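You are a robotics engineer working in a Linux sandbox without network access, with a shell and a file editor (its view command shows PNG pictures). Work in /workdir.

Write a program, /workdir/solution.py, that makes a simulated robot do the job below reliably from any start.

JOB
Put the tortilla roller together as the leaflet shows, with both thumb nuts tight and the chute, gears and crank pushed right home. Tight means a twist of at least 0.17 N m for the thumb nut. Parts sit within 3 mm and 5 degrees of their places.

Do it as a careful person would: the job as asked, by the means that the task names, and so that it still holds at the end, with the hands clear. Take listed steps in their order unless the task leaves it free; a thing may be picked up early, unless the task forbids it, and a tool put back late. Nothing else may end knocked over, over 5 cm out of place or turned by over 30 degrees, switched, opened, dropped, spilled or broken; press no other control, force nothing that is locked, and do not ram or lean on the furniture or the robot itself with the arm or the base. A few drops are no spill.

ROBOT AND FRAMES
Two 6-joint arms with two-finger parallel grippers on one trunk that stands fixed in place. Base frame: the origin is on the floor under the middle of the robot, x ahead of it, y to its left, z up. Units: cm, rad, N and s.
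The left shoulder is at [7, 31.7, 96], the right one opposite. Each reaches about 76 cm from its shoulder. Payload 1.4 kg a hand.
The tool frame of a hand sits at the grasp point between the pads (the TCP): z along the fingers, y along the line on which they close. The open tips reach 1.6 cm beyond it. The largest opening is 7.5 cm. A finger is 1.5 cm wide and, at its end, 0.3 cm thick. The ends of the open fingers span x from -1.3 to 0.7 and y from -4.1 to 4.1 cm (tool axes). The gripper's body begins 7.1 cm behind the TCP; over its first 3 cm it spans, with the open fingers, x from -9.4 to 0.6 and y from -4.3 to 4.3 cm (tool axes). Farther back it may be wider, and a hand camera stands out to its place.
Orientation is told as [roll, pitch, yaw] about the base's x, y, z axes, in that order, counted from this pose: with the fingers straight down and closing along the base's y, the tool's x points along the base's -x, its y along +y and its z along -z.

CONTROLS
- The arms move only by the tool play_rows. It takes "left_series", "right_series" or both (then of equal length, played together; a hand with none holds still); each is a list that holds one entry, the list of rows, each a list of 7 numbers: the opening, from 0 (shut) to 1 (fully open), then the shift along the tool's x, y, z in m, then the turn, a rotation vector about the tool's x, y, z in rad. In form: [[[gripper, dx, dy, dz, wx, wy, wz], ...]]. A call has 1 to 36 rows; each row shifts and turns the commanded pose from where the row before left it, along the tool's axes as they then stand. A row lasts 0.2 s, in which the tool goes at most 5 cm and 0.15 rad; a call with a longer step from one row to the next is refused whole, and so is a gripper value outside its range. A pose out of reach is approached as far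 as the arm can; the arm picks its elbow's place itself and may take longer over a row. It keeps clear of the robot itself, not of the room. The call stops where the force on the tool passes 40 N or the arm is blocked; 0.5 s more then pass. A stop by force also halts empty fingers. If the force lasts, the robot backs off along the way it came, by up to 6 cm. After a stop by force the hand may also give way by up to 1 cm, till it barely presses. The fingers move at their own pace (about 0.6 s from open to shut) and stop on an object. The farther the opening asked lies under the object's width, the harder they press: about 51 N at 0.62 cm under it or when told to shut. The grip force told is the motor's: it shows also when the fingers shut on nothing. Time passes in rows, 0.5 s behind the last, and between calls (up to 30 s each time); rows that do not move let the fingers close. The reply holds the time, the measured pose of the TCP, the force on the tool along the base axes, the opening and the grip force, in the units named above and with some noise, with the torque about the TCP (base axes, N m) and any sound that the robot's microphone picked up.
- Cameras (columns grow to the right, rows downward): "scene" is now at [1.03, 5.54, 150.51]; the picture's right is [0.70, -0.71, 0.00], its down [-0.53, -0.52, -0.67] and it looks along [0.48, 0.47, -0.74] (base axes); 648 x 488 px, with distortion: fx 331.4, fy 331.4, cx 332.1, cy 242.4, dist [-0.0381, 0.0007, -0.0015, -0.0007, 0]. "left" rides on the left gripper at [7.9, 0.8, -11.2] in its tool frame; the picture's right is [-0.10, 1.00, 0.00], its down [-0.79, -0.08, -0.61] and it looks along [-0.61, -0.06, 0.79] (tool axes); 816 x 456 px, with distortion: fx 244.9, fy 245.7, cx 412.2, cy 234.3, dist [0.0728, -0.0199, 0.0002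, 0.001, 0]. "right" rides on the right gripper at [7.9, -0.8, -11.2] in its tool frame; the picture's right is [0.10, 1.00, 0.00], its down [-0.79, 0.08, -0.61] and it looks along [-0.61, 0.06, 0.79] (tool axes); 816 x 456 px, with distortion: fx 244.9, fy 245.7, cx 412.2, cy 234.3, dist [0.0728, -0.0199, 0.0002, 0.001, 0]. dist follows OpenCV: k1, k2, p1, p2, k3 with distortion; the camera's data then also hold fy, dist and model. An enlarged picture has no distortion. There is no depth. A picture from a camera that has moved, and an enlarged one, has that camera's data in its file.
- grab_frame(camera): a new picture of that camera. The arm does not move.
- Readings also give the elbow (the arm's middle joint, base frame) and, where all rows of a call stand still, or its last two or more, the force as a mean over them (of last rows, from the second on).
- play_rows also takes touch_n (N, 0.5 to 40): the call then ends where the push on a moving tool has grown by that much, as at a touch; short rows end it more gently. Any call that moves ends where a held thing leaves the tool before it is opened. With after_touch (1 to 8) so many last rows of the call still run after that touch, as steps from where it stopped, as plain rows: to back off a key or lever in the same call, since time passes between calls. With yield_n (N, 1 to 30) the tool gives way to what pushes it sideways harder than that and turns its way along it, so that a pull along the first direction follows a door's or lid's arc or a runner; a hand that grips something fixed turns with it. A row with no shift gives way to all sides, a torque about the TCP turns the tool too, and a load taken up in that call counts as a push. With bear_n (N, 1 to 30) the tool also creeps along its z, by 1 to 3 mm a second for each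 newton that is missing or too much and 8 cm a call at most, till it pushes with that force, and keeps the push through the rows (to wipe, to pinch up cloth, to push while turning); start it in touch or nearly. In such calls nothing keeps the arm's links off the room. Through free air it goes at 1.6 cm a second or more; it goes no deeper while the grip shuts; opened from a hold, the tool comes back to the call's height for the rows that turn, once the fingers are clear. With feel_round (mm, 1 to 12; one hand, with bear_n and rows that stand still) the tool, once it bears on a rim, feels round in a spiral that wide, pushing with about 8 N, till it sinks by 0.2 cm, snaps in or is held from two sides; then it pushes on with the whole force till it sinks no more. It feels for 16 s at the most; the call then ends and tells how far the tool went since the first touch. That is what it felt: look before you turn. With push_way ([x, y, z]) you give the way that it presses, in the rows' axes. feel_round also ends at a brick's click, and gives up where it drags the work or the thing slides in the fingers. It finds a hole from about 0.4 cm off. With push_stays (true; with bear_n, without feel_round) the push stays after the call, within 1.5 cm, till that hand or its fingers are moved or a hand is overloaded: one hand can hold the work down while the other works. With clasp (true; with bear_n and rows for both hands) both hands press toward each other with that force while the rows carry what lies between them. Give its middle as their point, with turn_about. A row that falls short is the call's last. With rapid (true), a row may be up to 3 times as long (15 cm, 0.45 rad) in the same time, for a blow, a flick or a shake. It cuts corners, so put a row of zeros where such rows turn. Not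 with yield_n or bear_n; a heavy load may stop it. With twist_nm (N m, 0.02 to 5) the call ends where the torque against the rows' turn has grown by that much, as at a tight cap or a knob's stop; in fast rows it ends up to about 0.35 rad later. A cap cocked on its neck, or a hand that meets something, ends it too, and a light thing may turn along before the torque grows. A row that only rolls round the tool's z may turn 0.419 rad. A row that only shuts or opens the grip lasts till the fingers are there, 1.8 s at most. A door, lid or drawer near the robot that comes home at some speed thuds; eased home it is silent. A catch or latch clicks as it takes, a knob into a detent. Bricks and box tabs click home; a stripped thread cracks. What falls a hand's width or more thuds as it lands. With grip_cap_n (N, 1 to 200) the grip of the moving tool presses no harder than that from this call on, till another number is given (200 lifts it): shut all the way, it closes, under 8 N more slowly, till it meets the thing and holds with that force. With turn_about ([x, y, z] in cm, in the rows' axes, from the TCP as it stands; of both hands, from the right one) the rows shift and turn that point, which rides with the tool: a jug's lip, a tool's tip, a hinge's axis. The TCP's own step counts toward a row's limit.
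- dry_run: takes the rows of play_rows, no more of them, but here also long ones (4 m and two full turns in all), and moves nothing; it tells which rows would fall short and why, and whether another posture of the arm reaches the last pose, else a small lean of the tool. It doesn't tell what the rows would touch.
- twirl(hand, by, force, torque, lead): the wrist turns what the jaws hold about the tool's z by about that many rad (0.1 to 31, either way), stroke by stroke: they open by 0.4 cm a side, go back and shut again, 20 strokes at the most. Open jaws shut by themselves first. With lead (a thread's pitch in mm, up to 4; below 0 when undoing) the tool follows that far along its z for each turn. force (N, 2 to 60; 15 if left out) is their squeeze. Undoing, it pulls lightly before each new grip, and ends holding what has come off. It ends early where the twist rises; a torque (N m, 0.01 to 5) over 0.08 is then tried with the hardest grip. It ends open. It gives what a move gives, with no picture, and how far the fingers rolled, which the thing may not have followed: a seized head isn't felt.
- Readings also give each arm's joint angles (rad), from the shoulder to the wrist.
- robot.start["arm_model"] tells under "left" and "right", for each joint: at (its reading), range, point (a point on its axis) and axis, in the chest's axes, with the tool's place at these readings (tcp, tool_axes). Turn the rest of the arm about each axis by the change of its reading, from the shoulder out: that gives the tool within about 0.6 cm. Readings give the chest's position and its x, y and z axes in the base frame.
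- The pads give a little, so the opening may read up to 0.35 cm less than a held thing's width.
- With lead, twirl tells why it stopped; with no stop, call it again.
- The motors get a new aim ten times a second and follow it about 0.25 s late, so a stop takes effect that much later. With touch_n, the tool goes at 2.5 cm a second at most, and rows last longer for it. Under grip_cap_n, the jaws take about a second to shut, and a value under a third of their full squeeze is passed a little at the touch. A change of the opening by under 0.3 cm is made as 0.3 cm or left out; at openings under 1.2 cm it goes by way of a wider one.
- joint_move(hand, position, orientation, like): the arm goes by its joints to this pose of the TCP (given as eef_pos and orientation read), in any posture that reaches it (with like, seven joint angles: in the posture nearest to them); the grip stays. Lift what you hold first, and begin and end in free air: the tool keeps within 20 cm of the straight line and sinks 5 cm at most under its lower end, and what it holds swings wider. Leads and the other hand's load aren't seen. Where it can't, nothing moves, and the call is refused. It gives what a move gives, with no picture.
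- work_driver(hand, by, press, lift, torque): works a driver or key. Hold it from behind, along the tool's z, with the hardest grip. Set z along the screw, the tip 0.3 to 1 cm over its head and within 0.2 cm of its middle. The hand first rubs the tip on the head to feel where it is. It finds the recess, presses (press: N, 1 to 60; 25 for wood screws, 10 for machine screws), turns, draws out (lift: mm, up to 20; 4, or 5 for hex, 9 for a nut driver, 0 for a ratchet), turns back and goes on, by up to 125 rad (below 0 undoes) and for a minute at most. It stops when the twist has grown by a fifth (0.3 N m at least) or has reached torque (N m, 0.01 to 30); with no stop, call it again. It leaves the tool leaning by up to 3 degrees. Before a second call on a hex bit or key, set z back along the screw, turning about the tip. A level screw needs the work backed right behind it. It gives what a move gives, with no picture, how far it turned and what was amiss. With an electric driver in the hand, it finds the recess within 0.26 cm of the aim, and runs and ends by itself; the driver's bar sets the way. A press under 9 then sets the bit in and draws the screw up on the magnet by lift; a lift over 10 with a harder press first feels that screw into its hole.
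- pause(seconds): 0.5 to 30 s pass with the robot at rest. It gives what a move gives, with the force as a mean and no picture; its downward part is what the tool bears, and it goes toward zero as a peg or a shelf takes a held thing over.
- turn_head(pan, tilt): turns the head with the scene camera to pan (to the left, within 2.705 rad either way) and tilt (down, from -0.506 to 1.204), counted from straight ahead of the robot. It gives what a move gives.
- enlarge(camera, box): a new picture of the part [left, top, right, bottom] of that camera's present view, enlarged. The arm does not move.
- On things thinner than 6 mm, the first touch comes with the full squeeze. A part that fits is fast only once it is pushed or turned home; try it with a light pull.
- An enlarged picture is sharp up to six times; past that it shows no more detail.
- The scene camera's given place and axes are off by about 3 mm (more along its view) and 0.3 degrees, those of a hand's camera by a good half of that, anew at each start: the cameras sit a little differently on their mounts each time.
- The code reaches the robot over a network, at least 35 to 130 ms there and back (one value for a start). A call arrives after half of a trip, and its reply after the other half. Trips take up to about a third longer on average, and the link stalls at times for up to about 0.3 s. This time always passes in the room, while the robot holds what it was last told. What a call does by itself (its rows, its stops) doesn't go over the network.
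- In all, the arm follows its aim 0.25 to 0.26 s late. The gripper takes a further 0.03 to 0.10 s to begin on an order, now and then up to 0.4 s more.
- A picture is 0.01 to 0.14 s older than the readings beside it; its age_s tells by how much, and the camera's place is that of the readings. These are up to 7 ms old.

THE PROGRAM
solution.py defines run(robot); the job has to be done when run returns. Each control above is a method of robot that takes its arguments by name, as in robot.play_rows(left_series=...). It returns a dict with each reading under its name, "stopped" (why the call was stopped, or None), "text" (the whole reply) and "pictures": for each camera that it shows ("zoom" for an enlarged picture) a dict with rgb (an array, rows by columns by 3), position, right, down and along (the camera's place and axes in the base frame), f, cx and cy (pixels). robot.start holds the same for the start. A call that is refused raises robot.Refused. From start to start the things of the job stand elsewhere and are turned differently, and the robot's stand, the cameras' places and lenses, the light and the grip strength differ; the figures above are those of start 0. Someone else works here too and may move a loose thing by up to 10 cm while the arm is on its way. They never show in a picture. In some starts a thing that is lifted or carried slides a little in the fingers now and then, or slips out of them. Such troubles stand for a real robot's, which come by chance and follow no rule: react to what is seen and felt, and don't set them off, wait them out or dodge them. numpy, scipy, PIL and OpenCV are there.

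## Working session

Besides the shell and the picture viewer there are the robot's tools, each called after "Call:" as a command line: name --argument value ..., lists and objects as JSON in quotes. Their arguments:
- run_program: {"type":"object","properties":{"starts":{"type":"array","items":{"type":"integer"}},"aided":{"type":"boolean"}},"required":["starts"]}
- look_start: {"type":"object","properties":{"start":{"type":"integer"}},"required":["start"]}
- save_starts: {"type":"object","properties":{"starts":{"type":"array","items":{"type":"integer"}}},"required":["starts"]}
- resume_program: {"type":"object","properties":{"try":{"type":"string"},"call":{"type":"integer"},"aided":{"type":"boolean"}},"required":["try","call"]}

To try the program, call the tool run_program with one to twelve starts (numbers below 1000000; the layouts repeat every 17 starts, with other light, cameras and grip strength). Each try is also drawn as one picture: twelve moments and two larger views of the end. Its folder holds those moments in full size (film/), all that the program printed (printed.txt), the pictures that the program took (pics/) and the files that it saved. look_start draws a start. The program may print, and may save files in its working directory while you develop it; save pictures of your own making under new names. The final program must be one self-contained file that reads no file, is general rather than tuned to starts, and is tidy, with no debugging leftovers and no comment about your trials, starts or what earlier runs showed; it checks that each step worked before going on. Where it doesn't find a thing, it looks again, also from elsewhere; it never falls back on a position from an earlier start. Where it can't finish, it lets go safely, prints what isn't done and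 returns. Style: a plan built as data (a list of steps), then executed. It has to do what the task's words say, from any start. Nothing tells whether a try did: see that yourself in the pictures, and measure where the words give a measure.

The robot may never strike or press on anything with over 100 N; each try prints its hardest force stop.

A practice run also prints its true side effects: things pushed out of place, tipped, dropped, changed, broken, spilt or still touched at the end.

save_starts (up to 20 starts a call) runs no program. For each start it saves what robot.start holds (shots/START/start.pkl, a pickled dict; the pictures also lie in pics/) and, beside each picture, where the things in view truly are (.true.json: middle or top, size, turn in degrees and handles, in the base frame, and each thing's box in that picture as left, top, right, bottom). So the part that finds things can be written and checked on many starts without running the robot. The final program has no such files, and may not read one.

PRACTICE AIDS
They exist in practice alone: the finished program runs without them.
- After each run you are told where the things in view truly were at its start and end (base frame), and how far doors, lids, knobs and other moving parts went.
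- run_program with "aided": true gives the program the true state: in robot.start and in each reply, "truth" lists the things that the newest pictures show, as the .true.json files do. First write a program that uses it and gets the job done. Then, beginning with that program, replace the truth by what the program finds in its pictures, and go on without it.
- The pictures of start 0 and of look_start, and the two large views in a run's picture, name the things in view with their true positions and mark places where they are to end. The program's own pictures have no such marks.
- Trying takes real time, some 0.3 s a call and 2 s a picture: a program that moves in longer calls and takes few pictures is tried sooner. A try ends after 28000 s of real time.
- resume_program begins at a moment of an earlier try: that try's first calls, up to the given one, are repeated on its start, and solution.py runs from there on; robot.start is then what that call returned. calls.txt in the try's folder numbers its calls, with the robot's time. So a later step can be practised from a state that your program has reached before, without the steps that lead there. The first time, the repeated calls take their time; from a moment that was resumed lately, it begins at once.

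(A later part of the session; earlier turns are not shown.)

```bash
cd /workdir; cat src/k_steps.py
```

```text
# ---------------------------------------------------------------- the ways in: poses to pass, and how to seat the part

def chute_entries(goal):
    return [Entry([goal @ shift(0, y, z) for y, z in ((-13.8, 1.7), (-8.9, 1.7), (-5.4, 1.3), (-5.4, 0))])]


def roller_entries(goal):
    return [Entry([shift(z=z) @ goal for z in (4.35, *np.linspace(2.65, drop, 5))], 1.5 * drop) for drop in np.arange(6) * 0.3]


def bar_entries(goal):
    return [Entry([shift(z=z) @ goal for z in (3.5, 2.5, 1.2, 0)])]


def nut_entries(goal):
    return [Entry([shift(z=z) @ goal for z in (2.7, 1.6, 0.6)])]


def gear_entries(goal):
    return [Entry([goal @ shift(-out) for out in (3.6, 2.5, 1.5, short)], cost) for short, cost in ((0, 0), (0.45, 1.5), (0.85, 2.5))]


def crank_entries(goal):
    return [Entry([goal @ M @ shift(out) for out in (4.2, 2.8, 1.8, short)], short + 1 - (goal @ M)[2, 2])
            for short in (0, 0.5, 1.0) for M in spins(X, 4)]


def hopper_entries(goal):
    return [Entry([shift(z=z) @ goal for z in (5.2, 2.5, 1.2, 0)])]


def seat_chute(carry, poses, way):
    carry.lead(poses[1], 15)
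    carry.align(poses[1], 0.15)
    for pose in poses[2:]:
        carry.lead(pose, 12)
    carry.measure()
    return carry.short_of(poses[-1], way) < 1 and carry.short_of(poses[-1], -Z) < 0.6


def seat_roller(carry, poses, way):
    carry.arm.home_in(carry.tool_for(poses[1]), 0.06, pace=0.5)
    for _ in range(2):
        carry.lead(poses[-1])
        carry.measure()
        ends = moved(carry.pose, (STUD_X * X, -STUD_X * X))[:, 2]
        if ends.max() < min(poses[-1][2, 3] + 0.6, TABLE + WALL_TOP + 0.1):
            return True
    return False


def seat_firmly(carry, poses, way):
    """Feeds the part in along the way; where it meets a rim, it feels round for the opening."""
    carry.align(poses[1], 0.06)
    carry.lead(poses[2], 7)
    if carry.short_of(poses[2], way) > 0.3:
        carry.press(way, 10, rows=3, feel_round=4)
    if carry.short_of(poses[2], way) < 0.4 and carry.short_of(poses[-1], way) > 0.15:
        carry.arm.glide(shift(*way * carry.short_of(poses[-1], way)) @ carry.arm.pose, 0.3, touch_n=9)
    if carry.short_of(poses[-1], way) > 0.3:
        carry.press(way, 10, rows=3, feel_round=4)
    carry.measure()
    return carry.short_of(poses[-1], way) < 0.35


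def seat_nut(carry, poses, way):
    arm = carry.arm
    carry.align(poses[1], 0.06)
    arm.bear(way, 4, 10)
    if carry.short_of(poses[-1], way) > 0.3:
        arm.bear(way, 8, 3, feel_round=3)
    carry.measure()
    if carry.short_of(poses[-1], way) > 0.3:
        return False
    start = [turn(Z, -0.1 * k, carry.pose[:3, 3]) @ arm.pose for k in range(1, 6)]
    angles = angles_for(arm.side, np.array(start))
    free = (arm.slack(angles) > 0.03) & (clearance(arm, angles, arm.opening, carry.room.obstacles(arm, [carry.part])) > 0.05)
    if free[0]:
        arm.play(start[:np.cumprod(free).sum()])
    return True


# ---------------------------------------------------------------- the steps

def home_of(room, slot, pose=None):
    """The slot's place, turned as the given pose is about the axis that the part may turn on."""
    home = room.frame @ shift(*slot.place)
    if pose is None:
        return home
    if slot.kind.axle is None and slot.shaft is None:
        return min(home @ slot.kind.alike, key=lambda M: norm(gap(M, pose)[3:]))
    axle = Z if slot.kind is NUT else X
    if (home[:3, :3] @ axle) @ (pose[:3, :3] @ axle) < 0 and slot.kind is GEAR:
        home = home @ turn(Z, np.pi)
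    return home @ turn(axle, turn_of(inverse(home) @ pose) @ axle)


def gauge(room, slot):
    """How far from home the part in this slot sits, as the scene camera sees it with the arms parked."""
    part, out = room.part_in(slot), room.frame[:3, :3] @ slot.out
    home = home_of(room, slot, part.pose)
    park(room)
    view = register(room, 0.2, part.corners(1.0))
    if view is None:
        raise Trouble('the frame is not made out')
    view.blocked_by = room.sights([part]) + [(FRAME, room.frame)]

    def best(poses, spin):
        shifts = 0.05 + 0.15 * np.abs(slot.out) + 0.08 * X
        doubt = leeway(home, shifts, (spin, 0.006, 0.006), room.frame)
        return max((Fit(part.kind.shape, pose, [view], doubt, pivot=pose[:3, 3], most=500) for pose in poses), key=lambda fit: fit.match)

    turns = {CRANK: np.arange(-6, 7) * 0.2, GEAR: np.arange(-1, 2) * TOOTH / 3}.get(part.kind, [0])
    believed = shift(*out * ((part.pose - home)[:3, 3] @ out)) @ home
    spin = 0.08 if part.kind is CRANK else 0.03 if slot.shaft else 0.006
    home = home_of(room, slot, best([believed @ turn(X, angle) for angle in turns], spin).pose)
    fit = best([shift(*out * far) @ home for far in np.arange(0, slot.loose + 1, 0.45)], spin)
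    far = float((fit.pose - home)[:3, 3] @ out)
    if fit.match < 0.45 or far > slot.loose:
        part.slot, part.tumbled = None, True
        raise Trouble(f'the {part.kind.name} is not in its place')
    part.pose = shift(*out * far * (far > 0.3)) @ home_of(room, slot, fit.pose)
    return far


def read_square(room, slot, attempt):
    """Looks closely at the square end of the roller that takes this slot's part. Returns how far it is turned."""
    axle, side = home_of(room, slot.shaft), np.sign(slot.place[0])
    wanted = room.frame[:3, :3] @ unit((side * (0.85, 0.5, 0.7)[attempt % 3], -0.35, (0.45, 0.75, 0.6)[attempt % 3]))
    target = moved(axle, side * 9.8 * X)
    arm = look_from(room, target, lambda ways: -5 * ways @ wanted)
    sight(room, arm)
    view = close_up(room, arm, target + corners((-2, -2, -1), (2, 2, 1)), [room.part_in(slot.shaft)])
    stub = axle if side < 0 else axle @ shift(RIGHT_END - LEFT_END) @ turn(Z, np.pi)
    doubt = leeway(axle, (0.15, 0.06, 0.06), (0.12, 0.004, 0.004), axle)
    fit = max((Fit(STUB, stub @ turn(X, k * np.pi / 12), [view], doubt) for k in range(6)), key=lambda fit: fit.match)
    if fit.match < 0.5:
        raise Trouble('the end of the roller is not made out')
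    across = fit.pose[:3, 1] @ axle[:3, :3]
    return np.arctan2(across[2], across[1])


def read_hole(room, part):
    """Looks at the gear's face and finds how its square hole is turned."""
    for steep in (0.75, 0.55, 0.9):
        arm = look_from(room, part.centre, lambda ways: 5 * np.abs(np.abs(ways @ part.pose[:3, 0]) - steep))
        view = refit(room, arm, part)
        poses, scores = part.pose @ np.array(spins(X, 28)[:7]), []
        for pose in poses:
            outline = Outline(GEAR.shape, pose, view, 4000)
            hole = np.linalg.norm(outline.points[:, 1:], axis=1) < 0.8
            scores.append(outline.support()[hole].sum() / (hole.sum() + 3))
        if max(scores) > max(0.35, 1.15 * sorted(scores)[-2]):
            part.pose = poses[np.argmax(scores)]
            return
    raise Trouble('the hole of the gear is not made out')


def choose_part(room, slot):
    """The loose part of the slot's kind that is easiest to take."""
    def price(part):
        grip = min(pick_costs(room, arm, part, part.pose).min() for arm in room.hands)
        return min(grip, 20) + 0.05 * norm(part.centre - home_of(room, slot)[:3, 3])

    parts = [part for part in room.parts if part.kind is slot.kind and part.slot is None and part.pose is not None]
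    if not parts:
        raise Trouble(f'no {slot.kind.name} is to be seen')
    return min(parts, key=price)


def put_in(room, slot):
    """Fetches a part and seats it in the slot, setting it down on the way where it needs another grip."""
    part, way, misses = choose_part(room, slot), -room.frame[:3, :3] @ slot.out, 0
    for _ in range(8):
        if room.carry is None:
            goal = home_of(room, slot) @ turn(X, read_square(room, slot, misses) if slot.shaft else 0)
            if part.kind is GEAR:
                read_hole(room, part)
            planner, misses_here = Planner(room, part, slot.entries(goal)), 0
            pick(room, planner)
        carry = room.carry
        entry = planner.entry(carry, rest_first=misses_here == 2)
        if entry is None:
            raise Trouble(f'the {part.kind.name} cannot be brought in with this grip')
        if not entry.final:
            put_down(carry, entry)
            continue
        carry.bring(entry.poses[0])
        carry.align(entry.poses[0], 0.12)
        if slot.seat(carry, entry.poses, way):
            carry.let_go()
            part.slot = slot.name
            gauge(room, slot)
            return
        misses, misses_here = misses + 1, misses_here + 1
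        for pose in entry.poses[1::-1]:
            carry.arm.glide(carry.tool_for(pose), 0.6)
    raise Trouble(f'the {part.kind.name} does not go in')


def reach_to_push(room, part, tools, opening, way, far):
    """Takes the fingertips just short of the part with the best of these tool poses. Returns the arm and that pose."""
    stages = np.stack([shift(*way * share) @ tools for share in (-2, -0.7, far / 2, far)], 1)
    around = room.obstacles(None, [other for other in room.parts if other is part or other.kind in (PLAIN, FORMING)])
    offers = []
    for arm in room.hands:
        angles, prices = strain(arm, stages)
        gaps = clearance(arm, angles[:, :2], opening, room.obstacles(None)), clearance(arm, angles[:, 2:], opening, around)
        prices = prices + squeeze(gaps[0].min(1)) + squeeze(gaps[1].min(1))
        offers.append((prices.min(), arm, prices.argmin()))
    price, arm, best = min(offers, key=lambda offer: offer[0])
    if not np.isfinite(price):
        raise Trouble(f'no hand can push the {part.kind.name}')
    arm.asked = opening
    arm.grip(opening)
    go_to(room, arm, stages[best, 0])
    sight(room, arm)
    arm.home_in(stages[best, 1], 0.1)
    return arm, tools[best]


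def push_chute(room, part, way, far):
    """Pushes on the chute's slope with the shut fingertips, which slip on a little once it is home."""
    azimuths = heading(room.frame) + np.arange(60, 121, 15) * DEG
    tools = tools_at(moved(part.pose, (0, -5.5, 0.95)), azimuths, np.arange(35, 61, 5) * DEG, [0], np.array([0.6, 0, FINGER_END]))
    arm, tool = reach_to_push(room, part, tools, 0, way, far + 1.3)
    arm.glide(shift(*way * 0.5) @ tool, 0.4)
    arm.glide(shift(*way * (far + 1.3) - Z * (0.15 + 0.04 * far)) @ tool, 0.4, touch_n=15)
    arm.glide(shift(z=0.5) @ arm.pose @ shift(z=-3), 0.6)


def push_hub(room, part, way, far):
    """Pushes a gear or the crank along its shaft with a fingertip on either side of the hole."""
    face = part.pose[:3, 3] - way * (0.8 if part.kind is GEAR else 2.2)
    downs = [rotation(way * tilt * DEG) @ -Z for tilt in range(-70, 71, 5)]
    tools = np.array([rigid(np.array([way, np.cross(z, way), z]).T, face) @ turn(Y, lean * DEG) @ shift(-0.6, 0, -1.45)
                      for z in downs for lean in (15, 25, 35, 45)])
    arm, tool = reach_to_push(room, part, tools, 1.4, way, far)
    arm.bear(way, 11, 12)
    arm.bear(way, 1, 4)
    arm.glide(shift(*-way * 2) @ arm.pose, 0.6)


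def push_home(room, slot):
    part, way = room.part_in(slot), -room.frame[:3, :3] @ slot.out
    for _ in range(3):
        far = max((home_of(room, slot) - part.pose)[:3, 3] @ way, 0)
        (push_chute if part.kind is CHUTE else push_hub)(room, part, way, far)
        part.pose = shift(*way * far) @ part.pose
        if gauge(room, slot) < (0.15 if part.kind is CHUTE else 0.2):
            return
    raise Trouble(f'the {part.kind.name} does not go home')


NUT_OPENING, TIGHT = 3.3, 0.27


def best_stroke(room, nut):
    """The arm and the tool poses for the longest clockwise stroke round the nut's axis."""
    point, obstacles, offers = moved(nut.pose, (0, 0, 1.25)), room.obstacles(None, [nut]), []
    for arm, lean, roll in itertools.product(room.hands, np.arange(0, 56, 5) * DEG, (0, np.pi)):
        azimuths = np.arctan2(point[1] - 30 * arm.side, point[0] - 6) + np.arange(180, -180, -5) * DEG
        tools = tools_at(point, azimuths, [lean], [roll], np.array([-0.1, 0, 1.1]))
        angles = angles_for(arm.side, tools)
        free = arm.slack(angles) > 0.08
        if free.any():
            free[free] = clearance(arm, angles[free], NUT_OPENING, obstacles) > 0.15
            run_ = max(np.split(np.arange(len(free)), np.flatnonzero(~free)), key=len)[1:]
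            offers.append((len(run_) - 6 * lean, arm, tools[run_]))
    worth, arm, tools = max(offers, key=lambda offer: offer[0], default=(0, None, None))
    if worth < 4:
        raise Trouble('no hand can turn the nut')
    return arm, tools


def tighten(room, slot):
    """Turns the nut stroke by stroke till it has twice held against the twist."""
    nut, seat = room.part_in(slot), home_of(room, slot)
    arm, stroke = best_stroke(room, nut)
    first, sweep = shift(z=seat[2, 3] - nut.pose[2, 3]) @ stroke[0], (len(stroke) - 1) * 5 * DEG
    high, turned, stops = nut.pose[2, 3] - seat[2, 3], 0.0, 0

    def arc(start, end):
        shares = eased(int(abs(end - start) / 0.12) + 3)
        return [turn(Z, -angle, seat[:3, 3]) @ shift(z=high) @ first for angle in start + (end - start) * shares]

    arm.asked = NUT_OPENING
    go_to(room, arm, shift(z=high + 2.5) @ first)
    for count in range(int(11 * 2 * np.pi / sweep)):
        if count % 4 == 0:
            sight(room, arm)
            view = close_up(room, arm, nut.corners(1.0), [nut])
            fit = Fit(NUT.shape, shift(z=high) @ seat, [view], leeway(seat, (0.03, 0.03, 0.2), 0.003))
            if fit.match < 0.4:
                break
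            high = np.clip((high + fit.pose[2, 3] - seat[2, 3]) / 2, 0, 1)
        nut.pose = shift(z=high) @ seat
        arm.home_in(shift(z=high) @ first, 0.12, 2)
        arm.grip(0)
        if abs(arm.opening - 2.2) > 0.5:
            arm.grip(NUT_OPENING)
            break
        before = arm.pose
        stopped = arm.play(arc(0, sweep), twist_nm=TIGHT if not stops else 1.3 * TIGHT)
        turned = np.clip(-turn_of(arm.pose @ inverse(before))[2], 0, sweep) if stopped else sweep
        arm.grip(NUT_OPENING)
        stops = stops + 1 if stopped and (not stops or turned < 0.8) else int(bool(stopped))
        high = max(high - 0.1 * turned / (2 * np.pi), 0)
        if stops == 2:
            break
        arm.play(arc(turned, 0))
    arm.glide(shift(z=2.5) @ arm.pose, 0.6)
    if gauge(room, slot) > 0.3 or stops < 2:
        raise Trouble('the nut is not tight')
```

```bash
cd /workdir; cat src/j_find.py; cat dev/full.py
```

```text
# ---------------------------------------------------------------- finding things

TABLE_LOW, TABLE_HIGH = np.array([-46.0, -25.0]), np.array([47.0, 32.0])
TABLE_SPOTS = level(np.stack(np.meshgrid(*map(np.arange, TABLE_LOW, TABLE_HIGH, (3, 3))), -1).reshape(-1, 2), 1)
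MAP_SCALE = 12
SEARCH_ORDER = [(LEAFLET,), (BOARD,), (CHUTE,), (HOPPER,), (PLAIN, FORMING), (CRANK,), (BAR,), (GEAR,), (NUT,)]
CONVINCING = {BOARD: 0.3, NUT: 0.68, GEAR: 0.5}
TABLE_RIM = [box((-60, -40, 0), (-46, 60, 0.01)), box((47, -40, 0), (48, 60, 0.01)), box((-60, -40, 0), (60, -24.6, 0.01))]
PARKS = np.array([(swing, *folded, 0, 0) for swing in np.arange(-4, 5) * 0.3
                  for folded in ((-0.66, 2.0, 1.4), (-0.4, 1.95, 1.42), (-0.1, 1.7, 1.4), (0.24, 1.26, 1.14))])


def find_frame(view):
    """The frame's pose, tried at each of the largest green patches, or None."""
    green = cv2.dilate((view.paint('green') > 0.5).astype(np.uint8), np.ones((5, 5), np.uint8))
    _, _, patches, middles = cv2.connectedComponentsWithStats(green)
    fits = []
    for k in np.argsort(-patches[1:, 4])[:3] + 1:
        spot = view.on_plane(middles[k], TABLE + 5)
        for yaw in np.arctan2(spot[1], spot[0]) + np.arange(-150, -29, 10) * DEG:
            guess = shift(spot[0], spot[1], TABLE) @ turn(Z, yaw)
            fits.append(Fit(FRAME, guess, [view], leeway(guess, (4, 4, 0.1), (0.002, 0.002, 0.08)), most=250))
    best = max(fits, key=lambda fit: fit.match * min(fit.count, 200), default=None)
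    return best.pose if best and best.match > 0.35 and best.count > 60 else None


def register(room, doubt=0.6, more=np.zeros((0, 3))):
    """Corrects the scene camera's pose by what it sees of the frame. Returns the view, or None."""
    view = room.scene(np.vstack([moved(room.frame, corners((-11, -10, 0), (11, 10, 14))), more]))
    fit = Fit(FRAME, room.frame, [view], leeway(room.frame, doubt, np.array([0.01, 0.01, 0.035]) * doubt), most=1200)
    if fit.match < 0.55 or fit.count < 200:
        return None
    room.head.correct(room.frame @ inverse(fit.pose))
    view.pose = room.frame @ inverse(fit.pose) @ view.pose
    return view


def locate_frame(room):
    """Finds the frame in the scene camera's picture; if it doesn't show, folds the arms away and looks around."""
    head = room.head
    for bearing in (None, 0, 0.8, -0.8, 0.4, -0.4):
        if bearing is not None:
            for arm in room.arms:
                arm.home = PARKS[17]
            park(room)
            head.face(np.array([55 * np.cos(bearing), 55 * np.sin(bearing), TABLE]))
        head.lens.balls = room.arm_balls()
        room.frame = find_frame(head.lens)
        if room.frame is not None:
            room.frame[:3] = (shift(*room.frame[:2, 3], TABLE) @ turn(Z, heading(room.frame)))[:3]
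            head.face(room.frame[:3, 3])
            clear_the_view(room, np.ones(len(TABLE_SPOTS), bool))
            if register(room):
                return
            room.frame = None
    raise Trouble('the frame is nowhere to be seen')


def hidden_by(room, arm, angles, spots):
    eye = room.head.lens.pose[:3, 3]
    centres, radii = arm.silhouette(angles, arm.opening)
    return behind_balls(spots - eye, centres - eye, radii + 1.5)


def clear_the_view(room, unseen):
    """Parks each arm where it hides the least of the table's spots that haven't been seen."""
    spots = moved(room.frame, TABLE_SPOTS)
    weights = np.where(unseen, 1, 0.03) * np.where(TABLE_SPOTS[:, 1] < 20, 1, 0.2)
    for arm in room.arms:
        free = PARKS[clearance(arm, PARKS, WIDEST, room.obstacles(arm), far=5) > 4]
        prices = [weights[hidden_by(room, arm, angles, spots)].sum() + norm(angles - PARKS[17]) for angles in free]
        if len(free):
            arm.home = free[np.argmin(prices)]
            park(room, next(other for other in room.arms if other is not arm))
    return unseen & np.any([hidden_by(room, arm, arm.angles, spots) for arm in room.arms], axis=0)


def table_map(room):
    """Enlarged pictures of the table, joined into one that looks straight down with the machine's axes."""
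    eye = room.head.lens.pose[:3, 3]
    low, high = TABLE_LOW - 4, TABLE_HIGH + (9, 4)
    size = ((high - low) * MAP_SCALE).astype(int)
    camera = rigid(room.frame[:3, :3] * [1, -1, -1], eye)
    nadir = moved(inverse(room.frame), eye)
    lens = {'f': MAP_SCALE * nadir[2], 'cx': (nadir[0] - low[0]) * MAP_SCALE, 'cy': (high[1] - nadir[1]) * MAP_SCALE}
    columns, rows = np.meshgrid(np.arange(size[0]), np.arange(size[1]))
    points = moved(room.frame, np.stack([low[0] + columns / MAP_SCALE, high[1] - rows / MAP_SCALE, 0 * rows], -1))
    total, weight = 0, 1e-6
    xs, ys = np.linspace(low[0], high[0], 4), np.linspace(low[1], high[1], 3)
    for x0, x1 in zip(xs, xs[1:]):
        for y0, y1 in zip(ys, ys[1:]):
            tile = room.head.look(moved(room.frame, corners((x0 - 1, y0 - 1, 0), (x1 + 1, y1 + 1, 0))))
            pixels = tile.project(points).astype(np.float32)
            inside = np.clip(np.minimum(pixels, tile.size - 1 - pixels).min(-1, keepdims=True), 0, 30)
            total = total + inside * cv2.remap(tile.rgb, pixels, None, cv2.INTER_CUBIC)
            weight = weight + inside
    view = View({'rgb': np.uint8(total / weight), **lens}, camera)
    view.balls = room.arm_balls()
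    return view


def footprint(view, solids):
    """The pixels that these solids cover."""
    mask = np.zeros(view.size[::-1], np.uint8)
    for solid in solids:
        cv2.fillConvexPoly(mask, cv2.convexHull(np.int32(np.round(view.project(skin([solid], 50 if not solid[2] else 2))))), 1)
    return mask


def unexplained(room, view):
    """The pixels of the map that show neither the robot, nor the table's rim, nor a thing whose place is known."""
    known = [solid for part in room.parts if part.pose is not None and part.kind is not BOARD for solid in part.solids]
    arms = [rod(r, -r, r, at=shift(*c)) for c, r in zip(*view.balls) if r > 1.5]
    taken = footprint(view, known + arms + placed(FRAME_SOLIDS + TABLE_RIM, room.frame) + ROBOT_SOLIDS[:1])
    return 1 - cv2.dilate(taken, np.ones((5, 5), np.uint8))


def lying(kind, rests):
    """The unlike ways in which a thing can lie: each of its rests at close enough headings."""
    for rest in rests:
        same = 2 if kind.axle is not None else sum((rest @ M @ inverse(rest))[2, 2] > 0.99 for M in kind.alike)
        on_end = kind.axle is not None and abs(rest[2, :3] @ kind.axle) > 0.9
        half = 0.01 if on_end else 0.55 if kind is LEAFLET else np.pi / same
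        for yaw in np.arange(-half, half, min(1.1 / min(kind.size, 16), 0.26)):
            yield turn(Z, yaw) @ rest


def candidates(room, view, kind, rests, free):
    """The places on the map where the kind's outline meets the most edges and encloses its colour, best first."""
    shape, edges = (GEAR_BLANK, view.stencil('gold', 0.7 * MAP_SCALE)) if kind is GEAR else (kind.shape, view)
    step, cell = (2 if kind.size < 3 else 3 if kind.size < 10 else 4), 16
    span, border = cell * MAP_SCALE // step + 1, 60 * MAP_SCALE // step
    free, colour = (cv2.resize(np.float32(image), None, fx=1 / step, fy=1 / step, interpolation=cv2.INTER_AREA)
                    for image in (free, cv2.blur(view.paint(kind.colour), (7, 7))))
    maps = [np.pad(edges.edge_maps(step, paint)[:, 1:-1, 1:-1] * free, ((0, 0), (border,) * 2, (border,) * 2)) for paint in shape.paints]
    colour, found = np.pad(colour, border), []

    def windows(pixels):
        cells = np.floor((pixels + 0.5) / step).astype(int) + border - span // 2
        return [(slice(row, row + span), slice(column, column + span)) for column, row in cells]

    spots = [(x, 20) for x in (-8, 8)] if kind is LEAFLET else [(x, y) for x in range(-40, 41, cell) for y in range(-17, 16, cell)]
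    for x, y in spots:
        for pose in lying(kind, rests):
            pose = room.frame @ shift(x, y) @ pose
            outline = Outline(shape, pose, view.unbounded(), 200)
            score = np.mean([maps[paint][way][window] for paint, way, window in zip(outline.painted, outline.ways, windows(outline.pixels))], 0)
            score *= 0.2 + np.mean([colour[window] for window in windows(view.project(moved(pose, kind.core)))], 0)
            centre = moved(pose, kind.middle)
            for _ in range(2):
                row, column = np.unravel_index(score.argmax(), score.shape)
                there = view.on_plane(view.project(centre) + (np.array([column, row]) - span // 2) * step, centre[2])
                found.append((score[row, column], shift(*there - centre) @ pose))
                cv2.circle(score, (int(column), int(row)), 2 * MAP_SCALE // step, 0, -1)
    chosen = []
    for score, pose in sorted(found, key=lambda entry: -entry[0])[:200]:
        if sum(norm(moved(pose, kind.middle) - moved(other, kind.middle)) < 1.5 for _, other in chosen) < 3:
            chosen.append((score, pose))
    return chosen[:15]


def set_down(room, view, kind, pose):
    """The pose that looks the same in the view, with the thing resting on the board or on the table."""
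    centre = moved(pose, kind.middle)
    height = centre[2] - moved(pose, kind.skin)[:, 2].min() + room.ground(centre)
    return shift(*view.on_plane(view.project(centre), height) - centre) @ pose


def sightings(room, view, kind, rests):
    """Fits of the kind on the map with how well each convinces, best first."""
    free, found = unexplained(room, view), []
    view.blocked_by = room.sights([room.board]) + [(FRAME, room.frame)]
    for score, pose in candidates(room, view, kind, rests, free):
        pose = set_down(room, view, kind, pose)
        fit = fit_lying(kind, pose, view, (0.4, 0.4, 0.01), 0.06, 280)
        columns, rows = np.clip(view.project(moved(fit.pose, kind.core)).astype(int), 0, view.size - 1).T
        colour = np.average(cv2.blur(view.paint(kind.colour), (7, 7))[rows, columns], weights=free[rows, columns] + 0.01)
        found.append((fit.match * (0.5 + 0.5 * colour) * (min(score / 0.12, 1) * min(0.1 + 2 * free[rows, columns].mean(), 1)) ** 0.5, fit))
    return sorted(found, key=lambda entry: -entry[0])


def look_for(room, view, kinds, leniency):
    """Gives the missing parts of these kinds, which look alike on the map, the places that convince."""
    missing = [part for part in room.parts if part.kind in kinds and part.pose is None]
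    if not missing:
        return
    kind, poses = kinds[0], []
    rests = kind.rests if kind in (CRANK, GEAR) or any(part.tumbled for part in missing) else kind.rests[:1]
    missed = [spot for part in missing for spot in part.missed_at]
    found = [(score * 0.85 ** sum(norm(moved(fit.pose, kind.middle) - spot) < 1 for spot in missed), fit.pose)
             for score, fit in sightings(room, view, kind, rests)]
    for score, pose in sorted(found, key=lambda entry: -entry[0]):
        apart = all(norm(moved(pose, kind.middle) - moved(other, kind.middle)) > 2.1 for other in poses)
        if score > leniency * CONVINCING.get(kind, 0.57) and apart and len(poses) < len(missing):
            poses.append(pose)
    if kind is PLAIN:
        def shade(pose):
            return np.median(view.smooth.sum(2)[footprint(view, [rod(1.7, -6, 6, at=pose @ ALONG_X)]) > 0])

        poses.sort(key=shade, reverse=True)
        if len(poses) == 1 and shade(poses[0]) < 1.07 * np.median(view.smooth.sum(2)):
            missing.reverse()
        poses = [right_way_round(part.kind, pose, view) for part, pose in zip(missing, poses)]
    for part, pose in zip(missing, poses):
        part.pose = pose


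def survey(room):
    """Finds all loose things; where one doesn't show, looks again with the arms parked elsewhere."""
    unseen = np.ones(len(TABLE_SPOTS), bool)
    loose = [part for part in room.parts if part.slot is None]
    for attempt, leniency in enumerate((1, 1, 0.85)):
        unseen = clear_the_view(room, unseen)
        if attempt == 0:
            for part in loose:
                part.pose = None
        register(room)
        view = table_map(room)
        for kinds in SEARCH_ORDER:
            look_for(room, view, kinds, leniency)
        for part in loose[2:]:
            part.pose = None if part.pose is None else set_down(room, view, part.kind, part.pose)
        if all(part.pose is not None for part in loose):
            return
"""the whole plan with logs and snapshots"""
from run import *
import json
OPT=json.load(open('/workdir/dev/opt.json'))
_print=print
def P(*a): _print(*a,flush=True)
def snapshot(room,tag):
    link=room.link; robot=link.robot; link.robot=None; room.calls=CALLS[0]
    pics=link.readings.pop('pictures',None)
    for o in (*room.arms,room.head):
        o.lens.slopes,o.lens.paints={}, {}
    View.__getstate__=_viewstate
    pickle.dump(room,open(f"snap_{link.readings['time']:.1f}.pkl",'wb')); link.robot=robot; del View.__getstate__
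    P(f"== {tag} (call {CALLS[0]}, t={link.readings['time']:.0f}, real {time.time()-T0:.0f})")
def _red(self): return (_kind,(self.name,))
def _kind(name): return next(k for k in vars(lib).values() if isinstance(k,Kind) and k.name==name)
Kind.__reduce__=_red
def _viewstate(self):
    d=dict(self.__dict__); d.update(smooth=None,tones=None,rgb=None,slopes={},paints={},blocked_by=[]); return d
def wrap_fn(owner,name,after=None,before=None):
    f=getattr(owner,name)
    def g(*a,**k):
        if before: before(*a,**k)
        r=f(*a,**k)
        if after: after(r,*a,**k)
        return r
    setattr(owner,name,g)
ROOM=[None]
def R(M): return rel(ROOM[0],M)
wrap_fn(lib,'attempt',before=lambda room,step,failed: snapshot(room,step.title+(' AFTER SETBACK' if failed else '')))
wrap_fn(lib,'gauge',after=lambda r,room,slot: P(f' gauge {slot.name} {r:.2f}'))
wrap_fn(lib,'read_square',after=lambda r,*a: P(f' square {wrap(r,np.pi/2)/DEG:.1f}'))
wrap_fn(lib,'end_match',after=lambda r,*a: P(f'   ends {r:.2f}'))
wrap_fn(lib,'look_for',after=lambda r,room,view,kinds,l: cv2.imwrite(f'map{CALLS[0]}.jpg',draw(view.unbounded(),room.sights(),most=500)) if kinds[0] is NUT else 0)
wrap_fn(lib,'survey',after=lambda r,room: 0)
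def _hold(h,pl,arms,near=None):
    if h is None: P(' hold NONE'); return
    T=inverse(pl.room.frame)@pl.part.pose@h.same@h.grip; P(f' hold {pl.kind.name} {h.arm.name} cost={h.cost:.1f} w={h.width:.1f} p={T[:3,3].round(1)} z={T[:3,2].round(2)} y={T[:3,1].round(2)}')
wrap_fn(Planner,'hold',after=_hold)
def _entry(e,pl,c,rest_first=False):
    if e is None: P(' entry NONE'); return
    T=inverse(pl.room.frame)@c.tool_for(e.poses[-1]); P(f' entry final={e.final} cost={e.cost:.1f} p={T[:3,3].round(1)} z={T[:3,2].round(2)} y={T[:3,1].round(2)}')
wrap_fn(Planner,'entry',after=_entry)
wrap_fn(Carry,'measure',after=lambda r,c: P(f'  at {R(c.pose)}',r))
wrap_fn(Carry,'lead',after=lambda r,c,*a: P(f'  led {R(c.pose)} f={c.arm.force}'))
wrap_fn(Carry,'press',after=lambda r,c,*a,**k: P(f'  pressed {R(c.pose)} f={c.arm.force}'))
wrap_fn(Carry,'let_go',before=lambda c: P(f'  let go {R(c.pose)}'))
wrap_fn(Arm,'grip',after=lambda r,a,o,**k: P(f'  grip {a.opening}') if o==0 else 0)
T0=time.time()
def run(robot):
    VERB[0]=OPT.get('verb',0)
    if robot.start['time']>0.5:
        k=os.path.basename(os.getcwd()).split('_')[1]
        f=min(sorted(glob.glob(f"/workdir/runs/*_{k}/snap_*.pkl"))[::-1],key=lambda f:abs(float(f.split('_')[-1][:-4])-robot.start['time']))
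        room=pickle.load(open(f,'rb')); P('time',robot.start['time'],f)
        room.link.robot=robot; room.link.readings.update(robot.start); CALLS[0]=room.calls; P('resumed from',f)
    else: room=Room(Link(robot))
    ROOM[0]=room
    if OPT.get('exec'): exec(OPT['exec'])
    if 'until' in OPT: del lib.PLAN[OPT['until']:]
    lib.MOST_SETBACKS=OPT.get('setbacks',4)
    out=sys.stdout; sys.stdout=open('log.txt','w')
    try:
        lib.work(room,robot.Refused); snapshot(room,'end'); free_the_hands(room)
        photo(room,moved(room.frame,FRAME_BOX*1.5),'end')
    except Exception: traceback.print_exc(file=sys.stdout)
    P({k:round(v) for k,v in SPENT.items()},'cpu',round(time.process_time()))
    sys.stdout.close(); sys.stdout=out
    L=open('log.txt').read().split('\n')
    print(*[l[:200] for l in L if l.startswith(('Setback','Traceback')) or 'rror' in l],[l for l in L if l.startswith('==')][-1],f'undone {sum(not is_done(room,s) for s in lib.PLAN)}',sep='\n')
```

```bash
cd /workdir; cat dev/run.py; cat dev/x14.py; ls dev; cat dev/t18.py
```

```text
"""dev harness: the real sources + logging"""
from lib import *
import lib, os, traceback
LOG=[]; N=[0]
_fit=Fit.__init__
def fit_logged(self,shape,guess,views,doubt,*a,**k):
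    t=time.process_time(); _fit(self,shape,guess,views,doubt,*a,**k); t=time.process_time()-t
    if k.get('most',700)<300: return
    name=next((x.name.split()[0] for x in vars(lib).values() if isinstance(x,Kind) and x.shape is shape),'frame' if shape is FRAME else 'other')
    tw=doubt@self.state; N[0]+=1
    print(f'   fit#{N[0]} {name} m={self.match:.2f} w={self.weakest:.2f} n={self.count} d={tw[:3].round(2)} {(tw[3:]/DEG).round(1)} {t:.1f}s')
    os.makedirs('fits',exist_ok=True); cv2.imwrite(f'fits/{N[0]:03d}.jpg',draw(views[0],[(shape,self.pose)],txt=f'{N[0]} {name} {self.match:.2f}',most=900))
Fit.__init__=fit_logged
_learn=Arm.learn
def learn_logged(self,pose,spread,pivot):
    LOG.append(dict(arm=self.name,reading=self.reading,pose=pose,spread=spread,pivot=pivot,before=self.pose,opening=self.opening,t=self.link.readings['time'])); _learn(self,pose,spread,pivot)
Arm.learn=learn_logged
SPENT=collections.Counter(); _call=Link.call; VERB=[0]; CALLS=[0]
def call_logged(self,control,**a):
    t=time.time(); r=_call(self,control,**a); CALLS[0]+=1; SPENT[control]+=time.time()-t; SPENT['n_'+control]+=1
    if control not in('enlarge','grab_frame') and (VERB[0] or r['stopped']):
        h='right' if 'right_series' in a or a.get('hand')=='right' else 'left'
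        print(f"   call{CALLS[0]} {h} {({k:v for k,v in a.items() if 'series' not in k and k!='push_way'})} p={r[h+'_eef_pos']} f={r[h+'_wrist_force']} tq={r[h+'_wrist_torque']} o={r[h+'_opening']} g={r[h+'_gripper_force']} {(r['stopped'] or '')[:(70 if 'feel_round' not in a else 400)]}",'')
    odd=[l for l in r['text'].split('\n') if not l.startswith(('time','left joints','right joints','left_','right_','chest','head','stopped'))] if control not in('enlarge','grab_frame','turn_head') else []
    if odd: print('   NOTE',CALLS[0],odd)
    return r
Link.call=call_logged
KINDS={'tortilla chute':CHUTE,'plain roller':PLAIN,'forming roller':FORMING,'bearing bar':BAR,'roller gear':GEAR,'roller crank':CRANK,'dough hopper':HOPPER,'thumb nut':NUT}
def true_pose(t):
    k=KINDS[t['name']]; R=turn(Z,t['yaw']*DEG)@turn(X,(90 if k is CRANK else -t['tilt'])*DEG)
    return shift(*t['centre'])@R@shift(*-k.middle)
def rel(room,M):
    A=inverse(room.frame)@M; return f'{A[:3,3].round(2)} {(turn_of(A)/DEG).round(1)}'
def snap(room,name='state'):
    """so that resume_program can go on from here"""
    link=room.link; robot=link.robot; link.robot=None; pickle.dump(room,open(f'{name}.pkl','wb')); link.robot=robot; print(f'== snap {name} after call {CALLS[0]}')
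def unsnap(robot,run,name):
    room=pickle.load(open(glob.glob(f'/workdir/runs/{int(run):03d}_*/{name}.pkl')[0],'rb')); room.link.robot=robot; room.link.readings.update(robot.start)
    for a in room.arms: a.ways=getattr(a,'ways',np.zeros(6))
    for p in room.parts: p.kind=next(k for k in KINDS.values() if k.name==p.kind.name)
    return room
def photo(room,pts,name,least=.17):
    lens=View(room.link.call('grab_frame',camera='scene')['pictures']['scene'])
    p=room.link.call('enlarge',camera='scene',box=zoom_box(lens,pts,least))['pictures']['zoom']; cv2.imwrite(name+'.png',p['rgb'][:,:,::-1]); return View(p)
def guarded(f):
    def run(robot):
        try: f(robot)
        except Exception: traceback.print_exc(file=sys.stdout)
        pickle.dump(LOG,open('learn.pkl','wb'))
    return run
import core0,json
def setup(robot,k=1,F=(54.87,7.56,-89.9)):
    room=Room(Link(robot)); room.frame=shift(*F[:2],74)@turn(Z,F[2]*DEG)
    room.parts=[Part(KINDS[t['name']],true_pose(t)) for t in json.load(open(f'/workdir/shots/{k}/pics/000_scene.true.json'))['things'] if t['name'] in KINDS]
    room.home={a.name:angles_for(a.side,core0.tool([24,30*a.side,101])) for a in room.arms}
    for a in room.arms: travel(room,a,room.home[a.name])
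    room.head.face(room.frame[:3,3])
    v=room.scene(moved(room.frame,corners((-10,-10,0),(10,10,14)))); f=Fit(FRAME,room.frame,[v],leeway(room.frame,.4,.006)); room.head.correct(room.frame@inverse(f.pose))
    for a in room.arms:
        print(calibrate(room,a),a.errors[:14]); travel(room,a,room.home[a.name])
    snap(room,'cal'); return room
def chooser(room,part,entries):
    def choose(arms,near):
        def costs(a):
            c=pick_costs(room,a,part,part.pose)
            if near is not None: c+=8*np.linalg.norm((part.pose@part.kind.grips)[:,:3,:3]-near[:3,:3],axis=(1,2))
            return c
        t=time.process_time(); h=cheapest(best_hold(room,a,part,costs(a),entries) for a in arms)
        T=inverse(room.frame)@h.entry.poses[-1]@h.grip; print(f'hold {h.arm.name} cost={h.cost:.2f} z={T[:3,2].round(2)} y={T[:3,1].round(2)} p={T[:3,3].round(2)} pickz={(part.pose@h.grip)[:3,2].round(2)} {h.entry.notes} {time.process_time()-t:.1f}s'); return h
    return choose
def truth(room,name,near=None):
    """true middle (base frame) of a thing in the newest pictures"""
    ts=[t for t in room.link.readings.get('truth',[]) if t['name']==name]
    return [(t['centre'],t['yaw'],t['tilt']) for t in ts]
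def layout(k):
    """an offline room with the true places of layout k"""
    class R: start=pickle.load(open(f'/workdir/shots/{k}/start.pkl','rb'))
    room=Room(Link(R)); room.frame=pickle.load(open('/workdir/dev/frames.pkl','rb'))[k].copy(); room.frame[2,3]=74
    things={}
    for f in glob.glob(f'/workdir/shots/{k}/pics/*.true.json'):
        for t in json.load(open(f))['things']: things[t['name'],tuple(t['centre'])]=t
    room.things=list(things.values()); order=list(KINDS)
    room.parts=[Part(KINDS[t['name']],true_pose(t)) for t in sorted((t for t in room.things if t['name'] in KINDS),key=lambda t:order.index(t['name']))]
    for a in room.arms:
        room.link.readings[a.name+'_eef_pos']=[24,30*a.side,108]; room.link.readings[a.name+'_orientation']=[0,0,0]
    return room
def resight(room,a): 
    return sight(room,a)
def survey_data(k):
    room,v,tr=pickle.load(open(glob.glob(f'/workdir/runs/02[23]_start{k}/log.pkl')[0],'rb'))
    w=View({'rgb':v.rgb,'f':v.focal[0],'cx':v.centre[0],'cy':v.centre[1]},v.pose); w.balls=v.balls
    room.truth=layout(k); return room,w
def surveyed(k):
    """offline room with the parts at their true places, plus the board and leaflet as found"""
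    f=f'/workdir/dev/cache/{k}.pkl'; os.makedirs('/workdir/dev/cache',exist_ok=True); room=layout(k)
    if not os.path.exists(f):
        r,v=survey_data(k); room.parts,keep=[],room.parts; room.frame,F=r.frame,room.frame
        L=sightings(room,v,LEAFLET,LEAFLET.rests)[0][1].pose; B=sightings(room,v,BOARD,BOARD.rests)[0][1].pose; room.parts=keep; room.frame=F
        if k==0: B=shift(15.1,55.9,74)@turn(Z,-50*DEG)
        pickle.dump((L,B),open(f,'wb'))
    room.leaflet.pose,room.board.pose=pickle.load(open(f,'rb')); room.parts+=[room.leaflet,room.board]
    for p in room.parts:
        if p.kind is GEAR and p.pose[2,3]<75: p.pose=p.pose@turn(Y,np.pi/2)
        if p.kind in(PLAIN,FORMING): p.pose=shift(*p.pose[:3,3])@turn(Z,heading(p.pose))
    return room
from run import *
@guarded
def run(robot):
    room=Room(Link(robot)); out={}
    for a in room.arms:
        T=tools_at(np.array([50,34*a.side,94.]),[0],[.6],[0],np.zeros(3))[0]
        a.follow([a.angles,angles_for(a.side,T)])
    cmd={a.name:a.reading for a in room.arms}; log=[]; rng=np.random.default_rng(0)
    def go(tag,f,n=1,rest=0):
        rows={}
        for a in room.arms:
            A=cmd[a.name]; B=cmd[a.name]=f(a,A)
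            rows[a.name+'_series']=[[[1.,*map(float,(S:=inverse(between(A,B,k/n))@between(A,B,(k+1)/n))[:3,3]/100),*map(float,turn_of(S))] for k in range(n)]+[[1.]+[0.]*6]*rest]
        room.link.call('play_rows',**rows); log.append((tag,[(cmd[a.name],a.reading,a.told('joint angles')) for a in room.arms]))
    go('0',lambda a,A:shift(z=-1)@A,3)
    for k in range(8): go('A',lambda a,A:shift(z=-.001)@A)
    for k in range(16): go('B',lambda a,A:shift(z=-.1)@A)
    for k in range(16): go('C',lambda a,A:shift(z=(-1)**k)@A,3)
    for k in range(12): go('E',lambda a,A:shift(z=(-1)**k)@A,3,3)
    q={a.name:angles_for(a.side,cmd[a.name]) for a in room.arms}; qc=np.zeros(6)
    for k in range(36):
        qc=qc+np.where(rng.random(6)<.5-qc*15,1,-1)*.016
        go('D',lambda a,A:links(a.side,q[a.name]+qc)[-1],3)
    pickle.dump(log,open('log.pkl','wb'))
FP.pkl
FP2.pkl
_all.py
bundle.py
cache
core0.py
e1.py
e2.py
e3.py
f5.pkl
frames.pkl
full.py
grid.py
lib.py
ls.py
m_fing.py
m_fing2.py
m_frame.py
m_parts.py
m_parts2.py
m_parts3.py
opt.json
run.py
t1.py
t10.py
t11.py
t12.py
t13.py
t14.py
t15.py
t16.py
t17.py
t18.py
t2.py
t3.py
t4.py
t5.py
t6.py
t7.py
t8.py
t9.py
x1.py
x10.py
x11.py
x12.py
x13.py
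x14.py
x2.py
x3.py
x4.py
x5.py
x6.py
x7.py
x8.py
x9.py
from run import *
G=[(CHUTE,shift(0,-1.1,1.27),chute_entries),(PLAIN,shift(0,2.1,9.56),roller_entries),(FORMING,shift(0,-2.1,9.56),roller_entries),(BAR,shift(-7.7,0,10.3),bar_entries),(BAR,shift(7.7,0,10.3),bar_entries),
(NUT,shift(-7.7,0,12.3),nut_entries),(NUT,shift(7.7,0,12.3),nut_entries),(GEAR,shift(-9.4,2.1,9.56)@turn(X,.4),gear_entries),(GEAR,shift(-9.4,-2.1,9.56)@turn(X,1.1),gear_entries),(CRANK,shift(8.7,-2.1,9.56)@turn(X,1.1),crank_entries),(HOPPER,shift(0,0,9.3),hopper_entries)]
class C: pass
for k in map(int,sys.argv[1:]):
    room=surveyed(k); out=f'{k:2d}'; t0=time.process_time()
    for kind,goal,ent in G:
        goal=room.frame@goal; ps=[p for p in room.parts if p.kind is kind and not p.fitted]
        if not ps: out+=' ?'; continue
        p=min(ps,key=lambda p:min(min(pick_costs(room,a,p,p.pose).min() for a in room.arms),20)+.05*norm(p.centre-goal[:3,3]))
        pl=Planner(room,p,ent(room,goal)); out+=f' {kind.name[:2]}:'
        for it in range(4):
            h=pl.hold(room.arms)
            if h is None: out+='NONE'; break
            c=C(); c.arm=h.arm; c.held=inverse(h.grip); c.width=h.width; c.firm=h.firm; c.lay=p.pose@h.same; e=pl.entry(c)
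            if e is None: out+='NOENTRY'; break
            out+=f'{h.arm.name[0]}{h.cost:.0f}'+('' if e.final else '>' if h.firm else '~')
            if e.final: break
            p.pose=e.poses[-1]
        p.pose=goal; p.fitted=True
    print(out,f'{time.process_time()-t0:.0f}s',flush=True)
```

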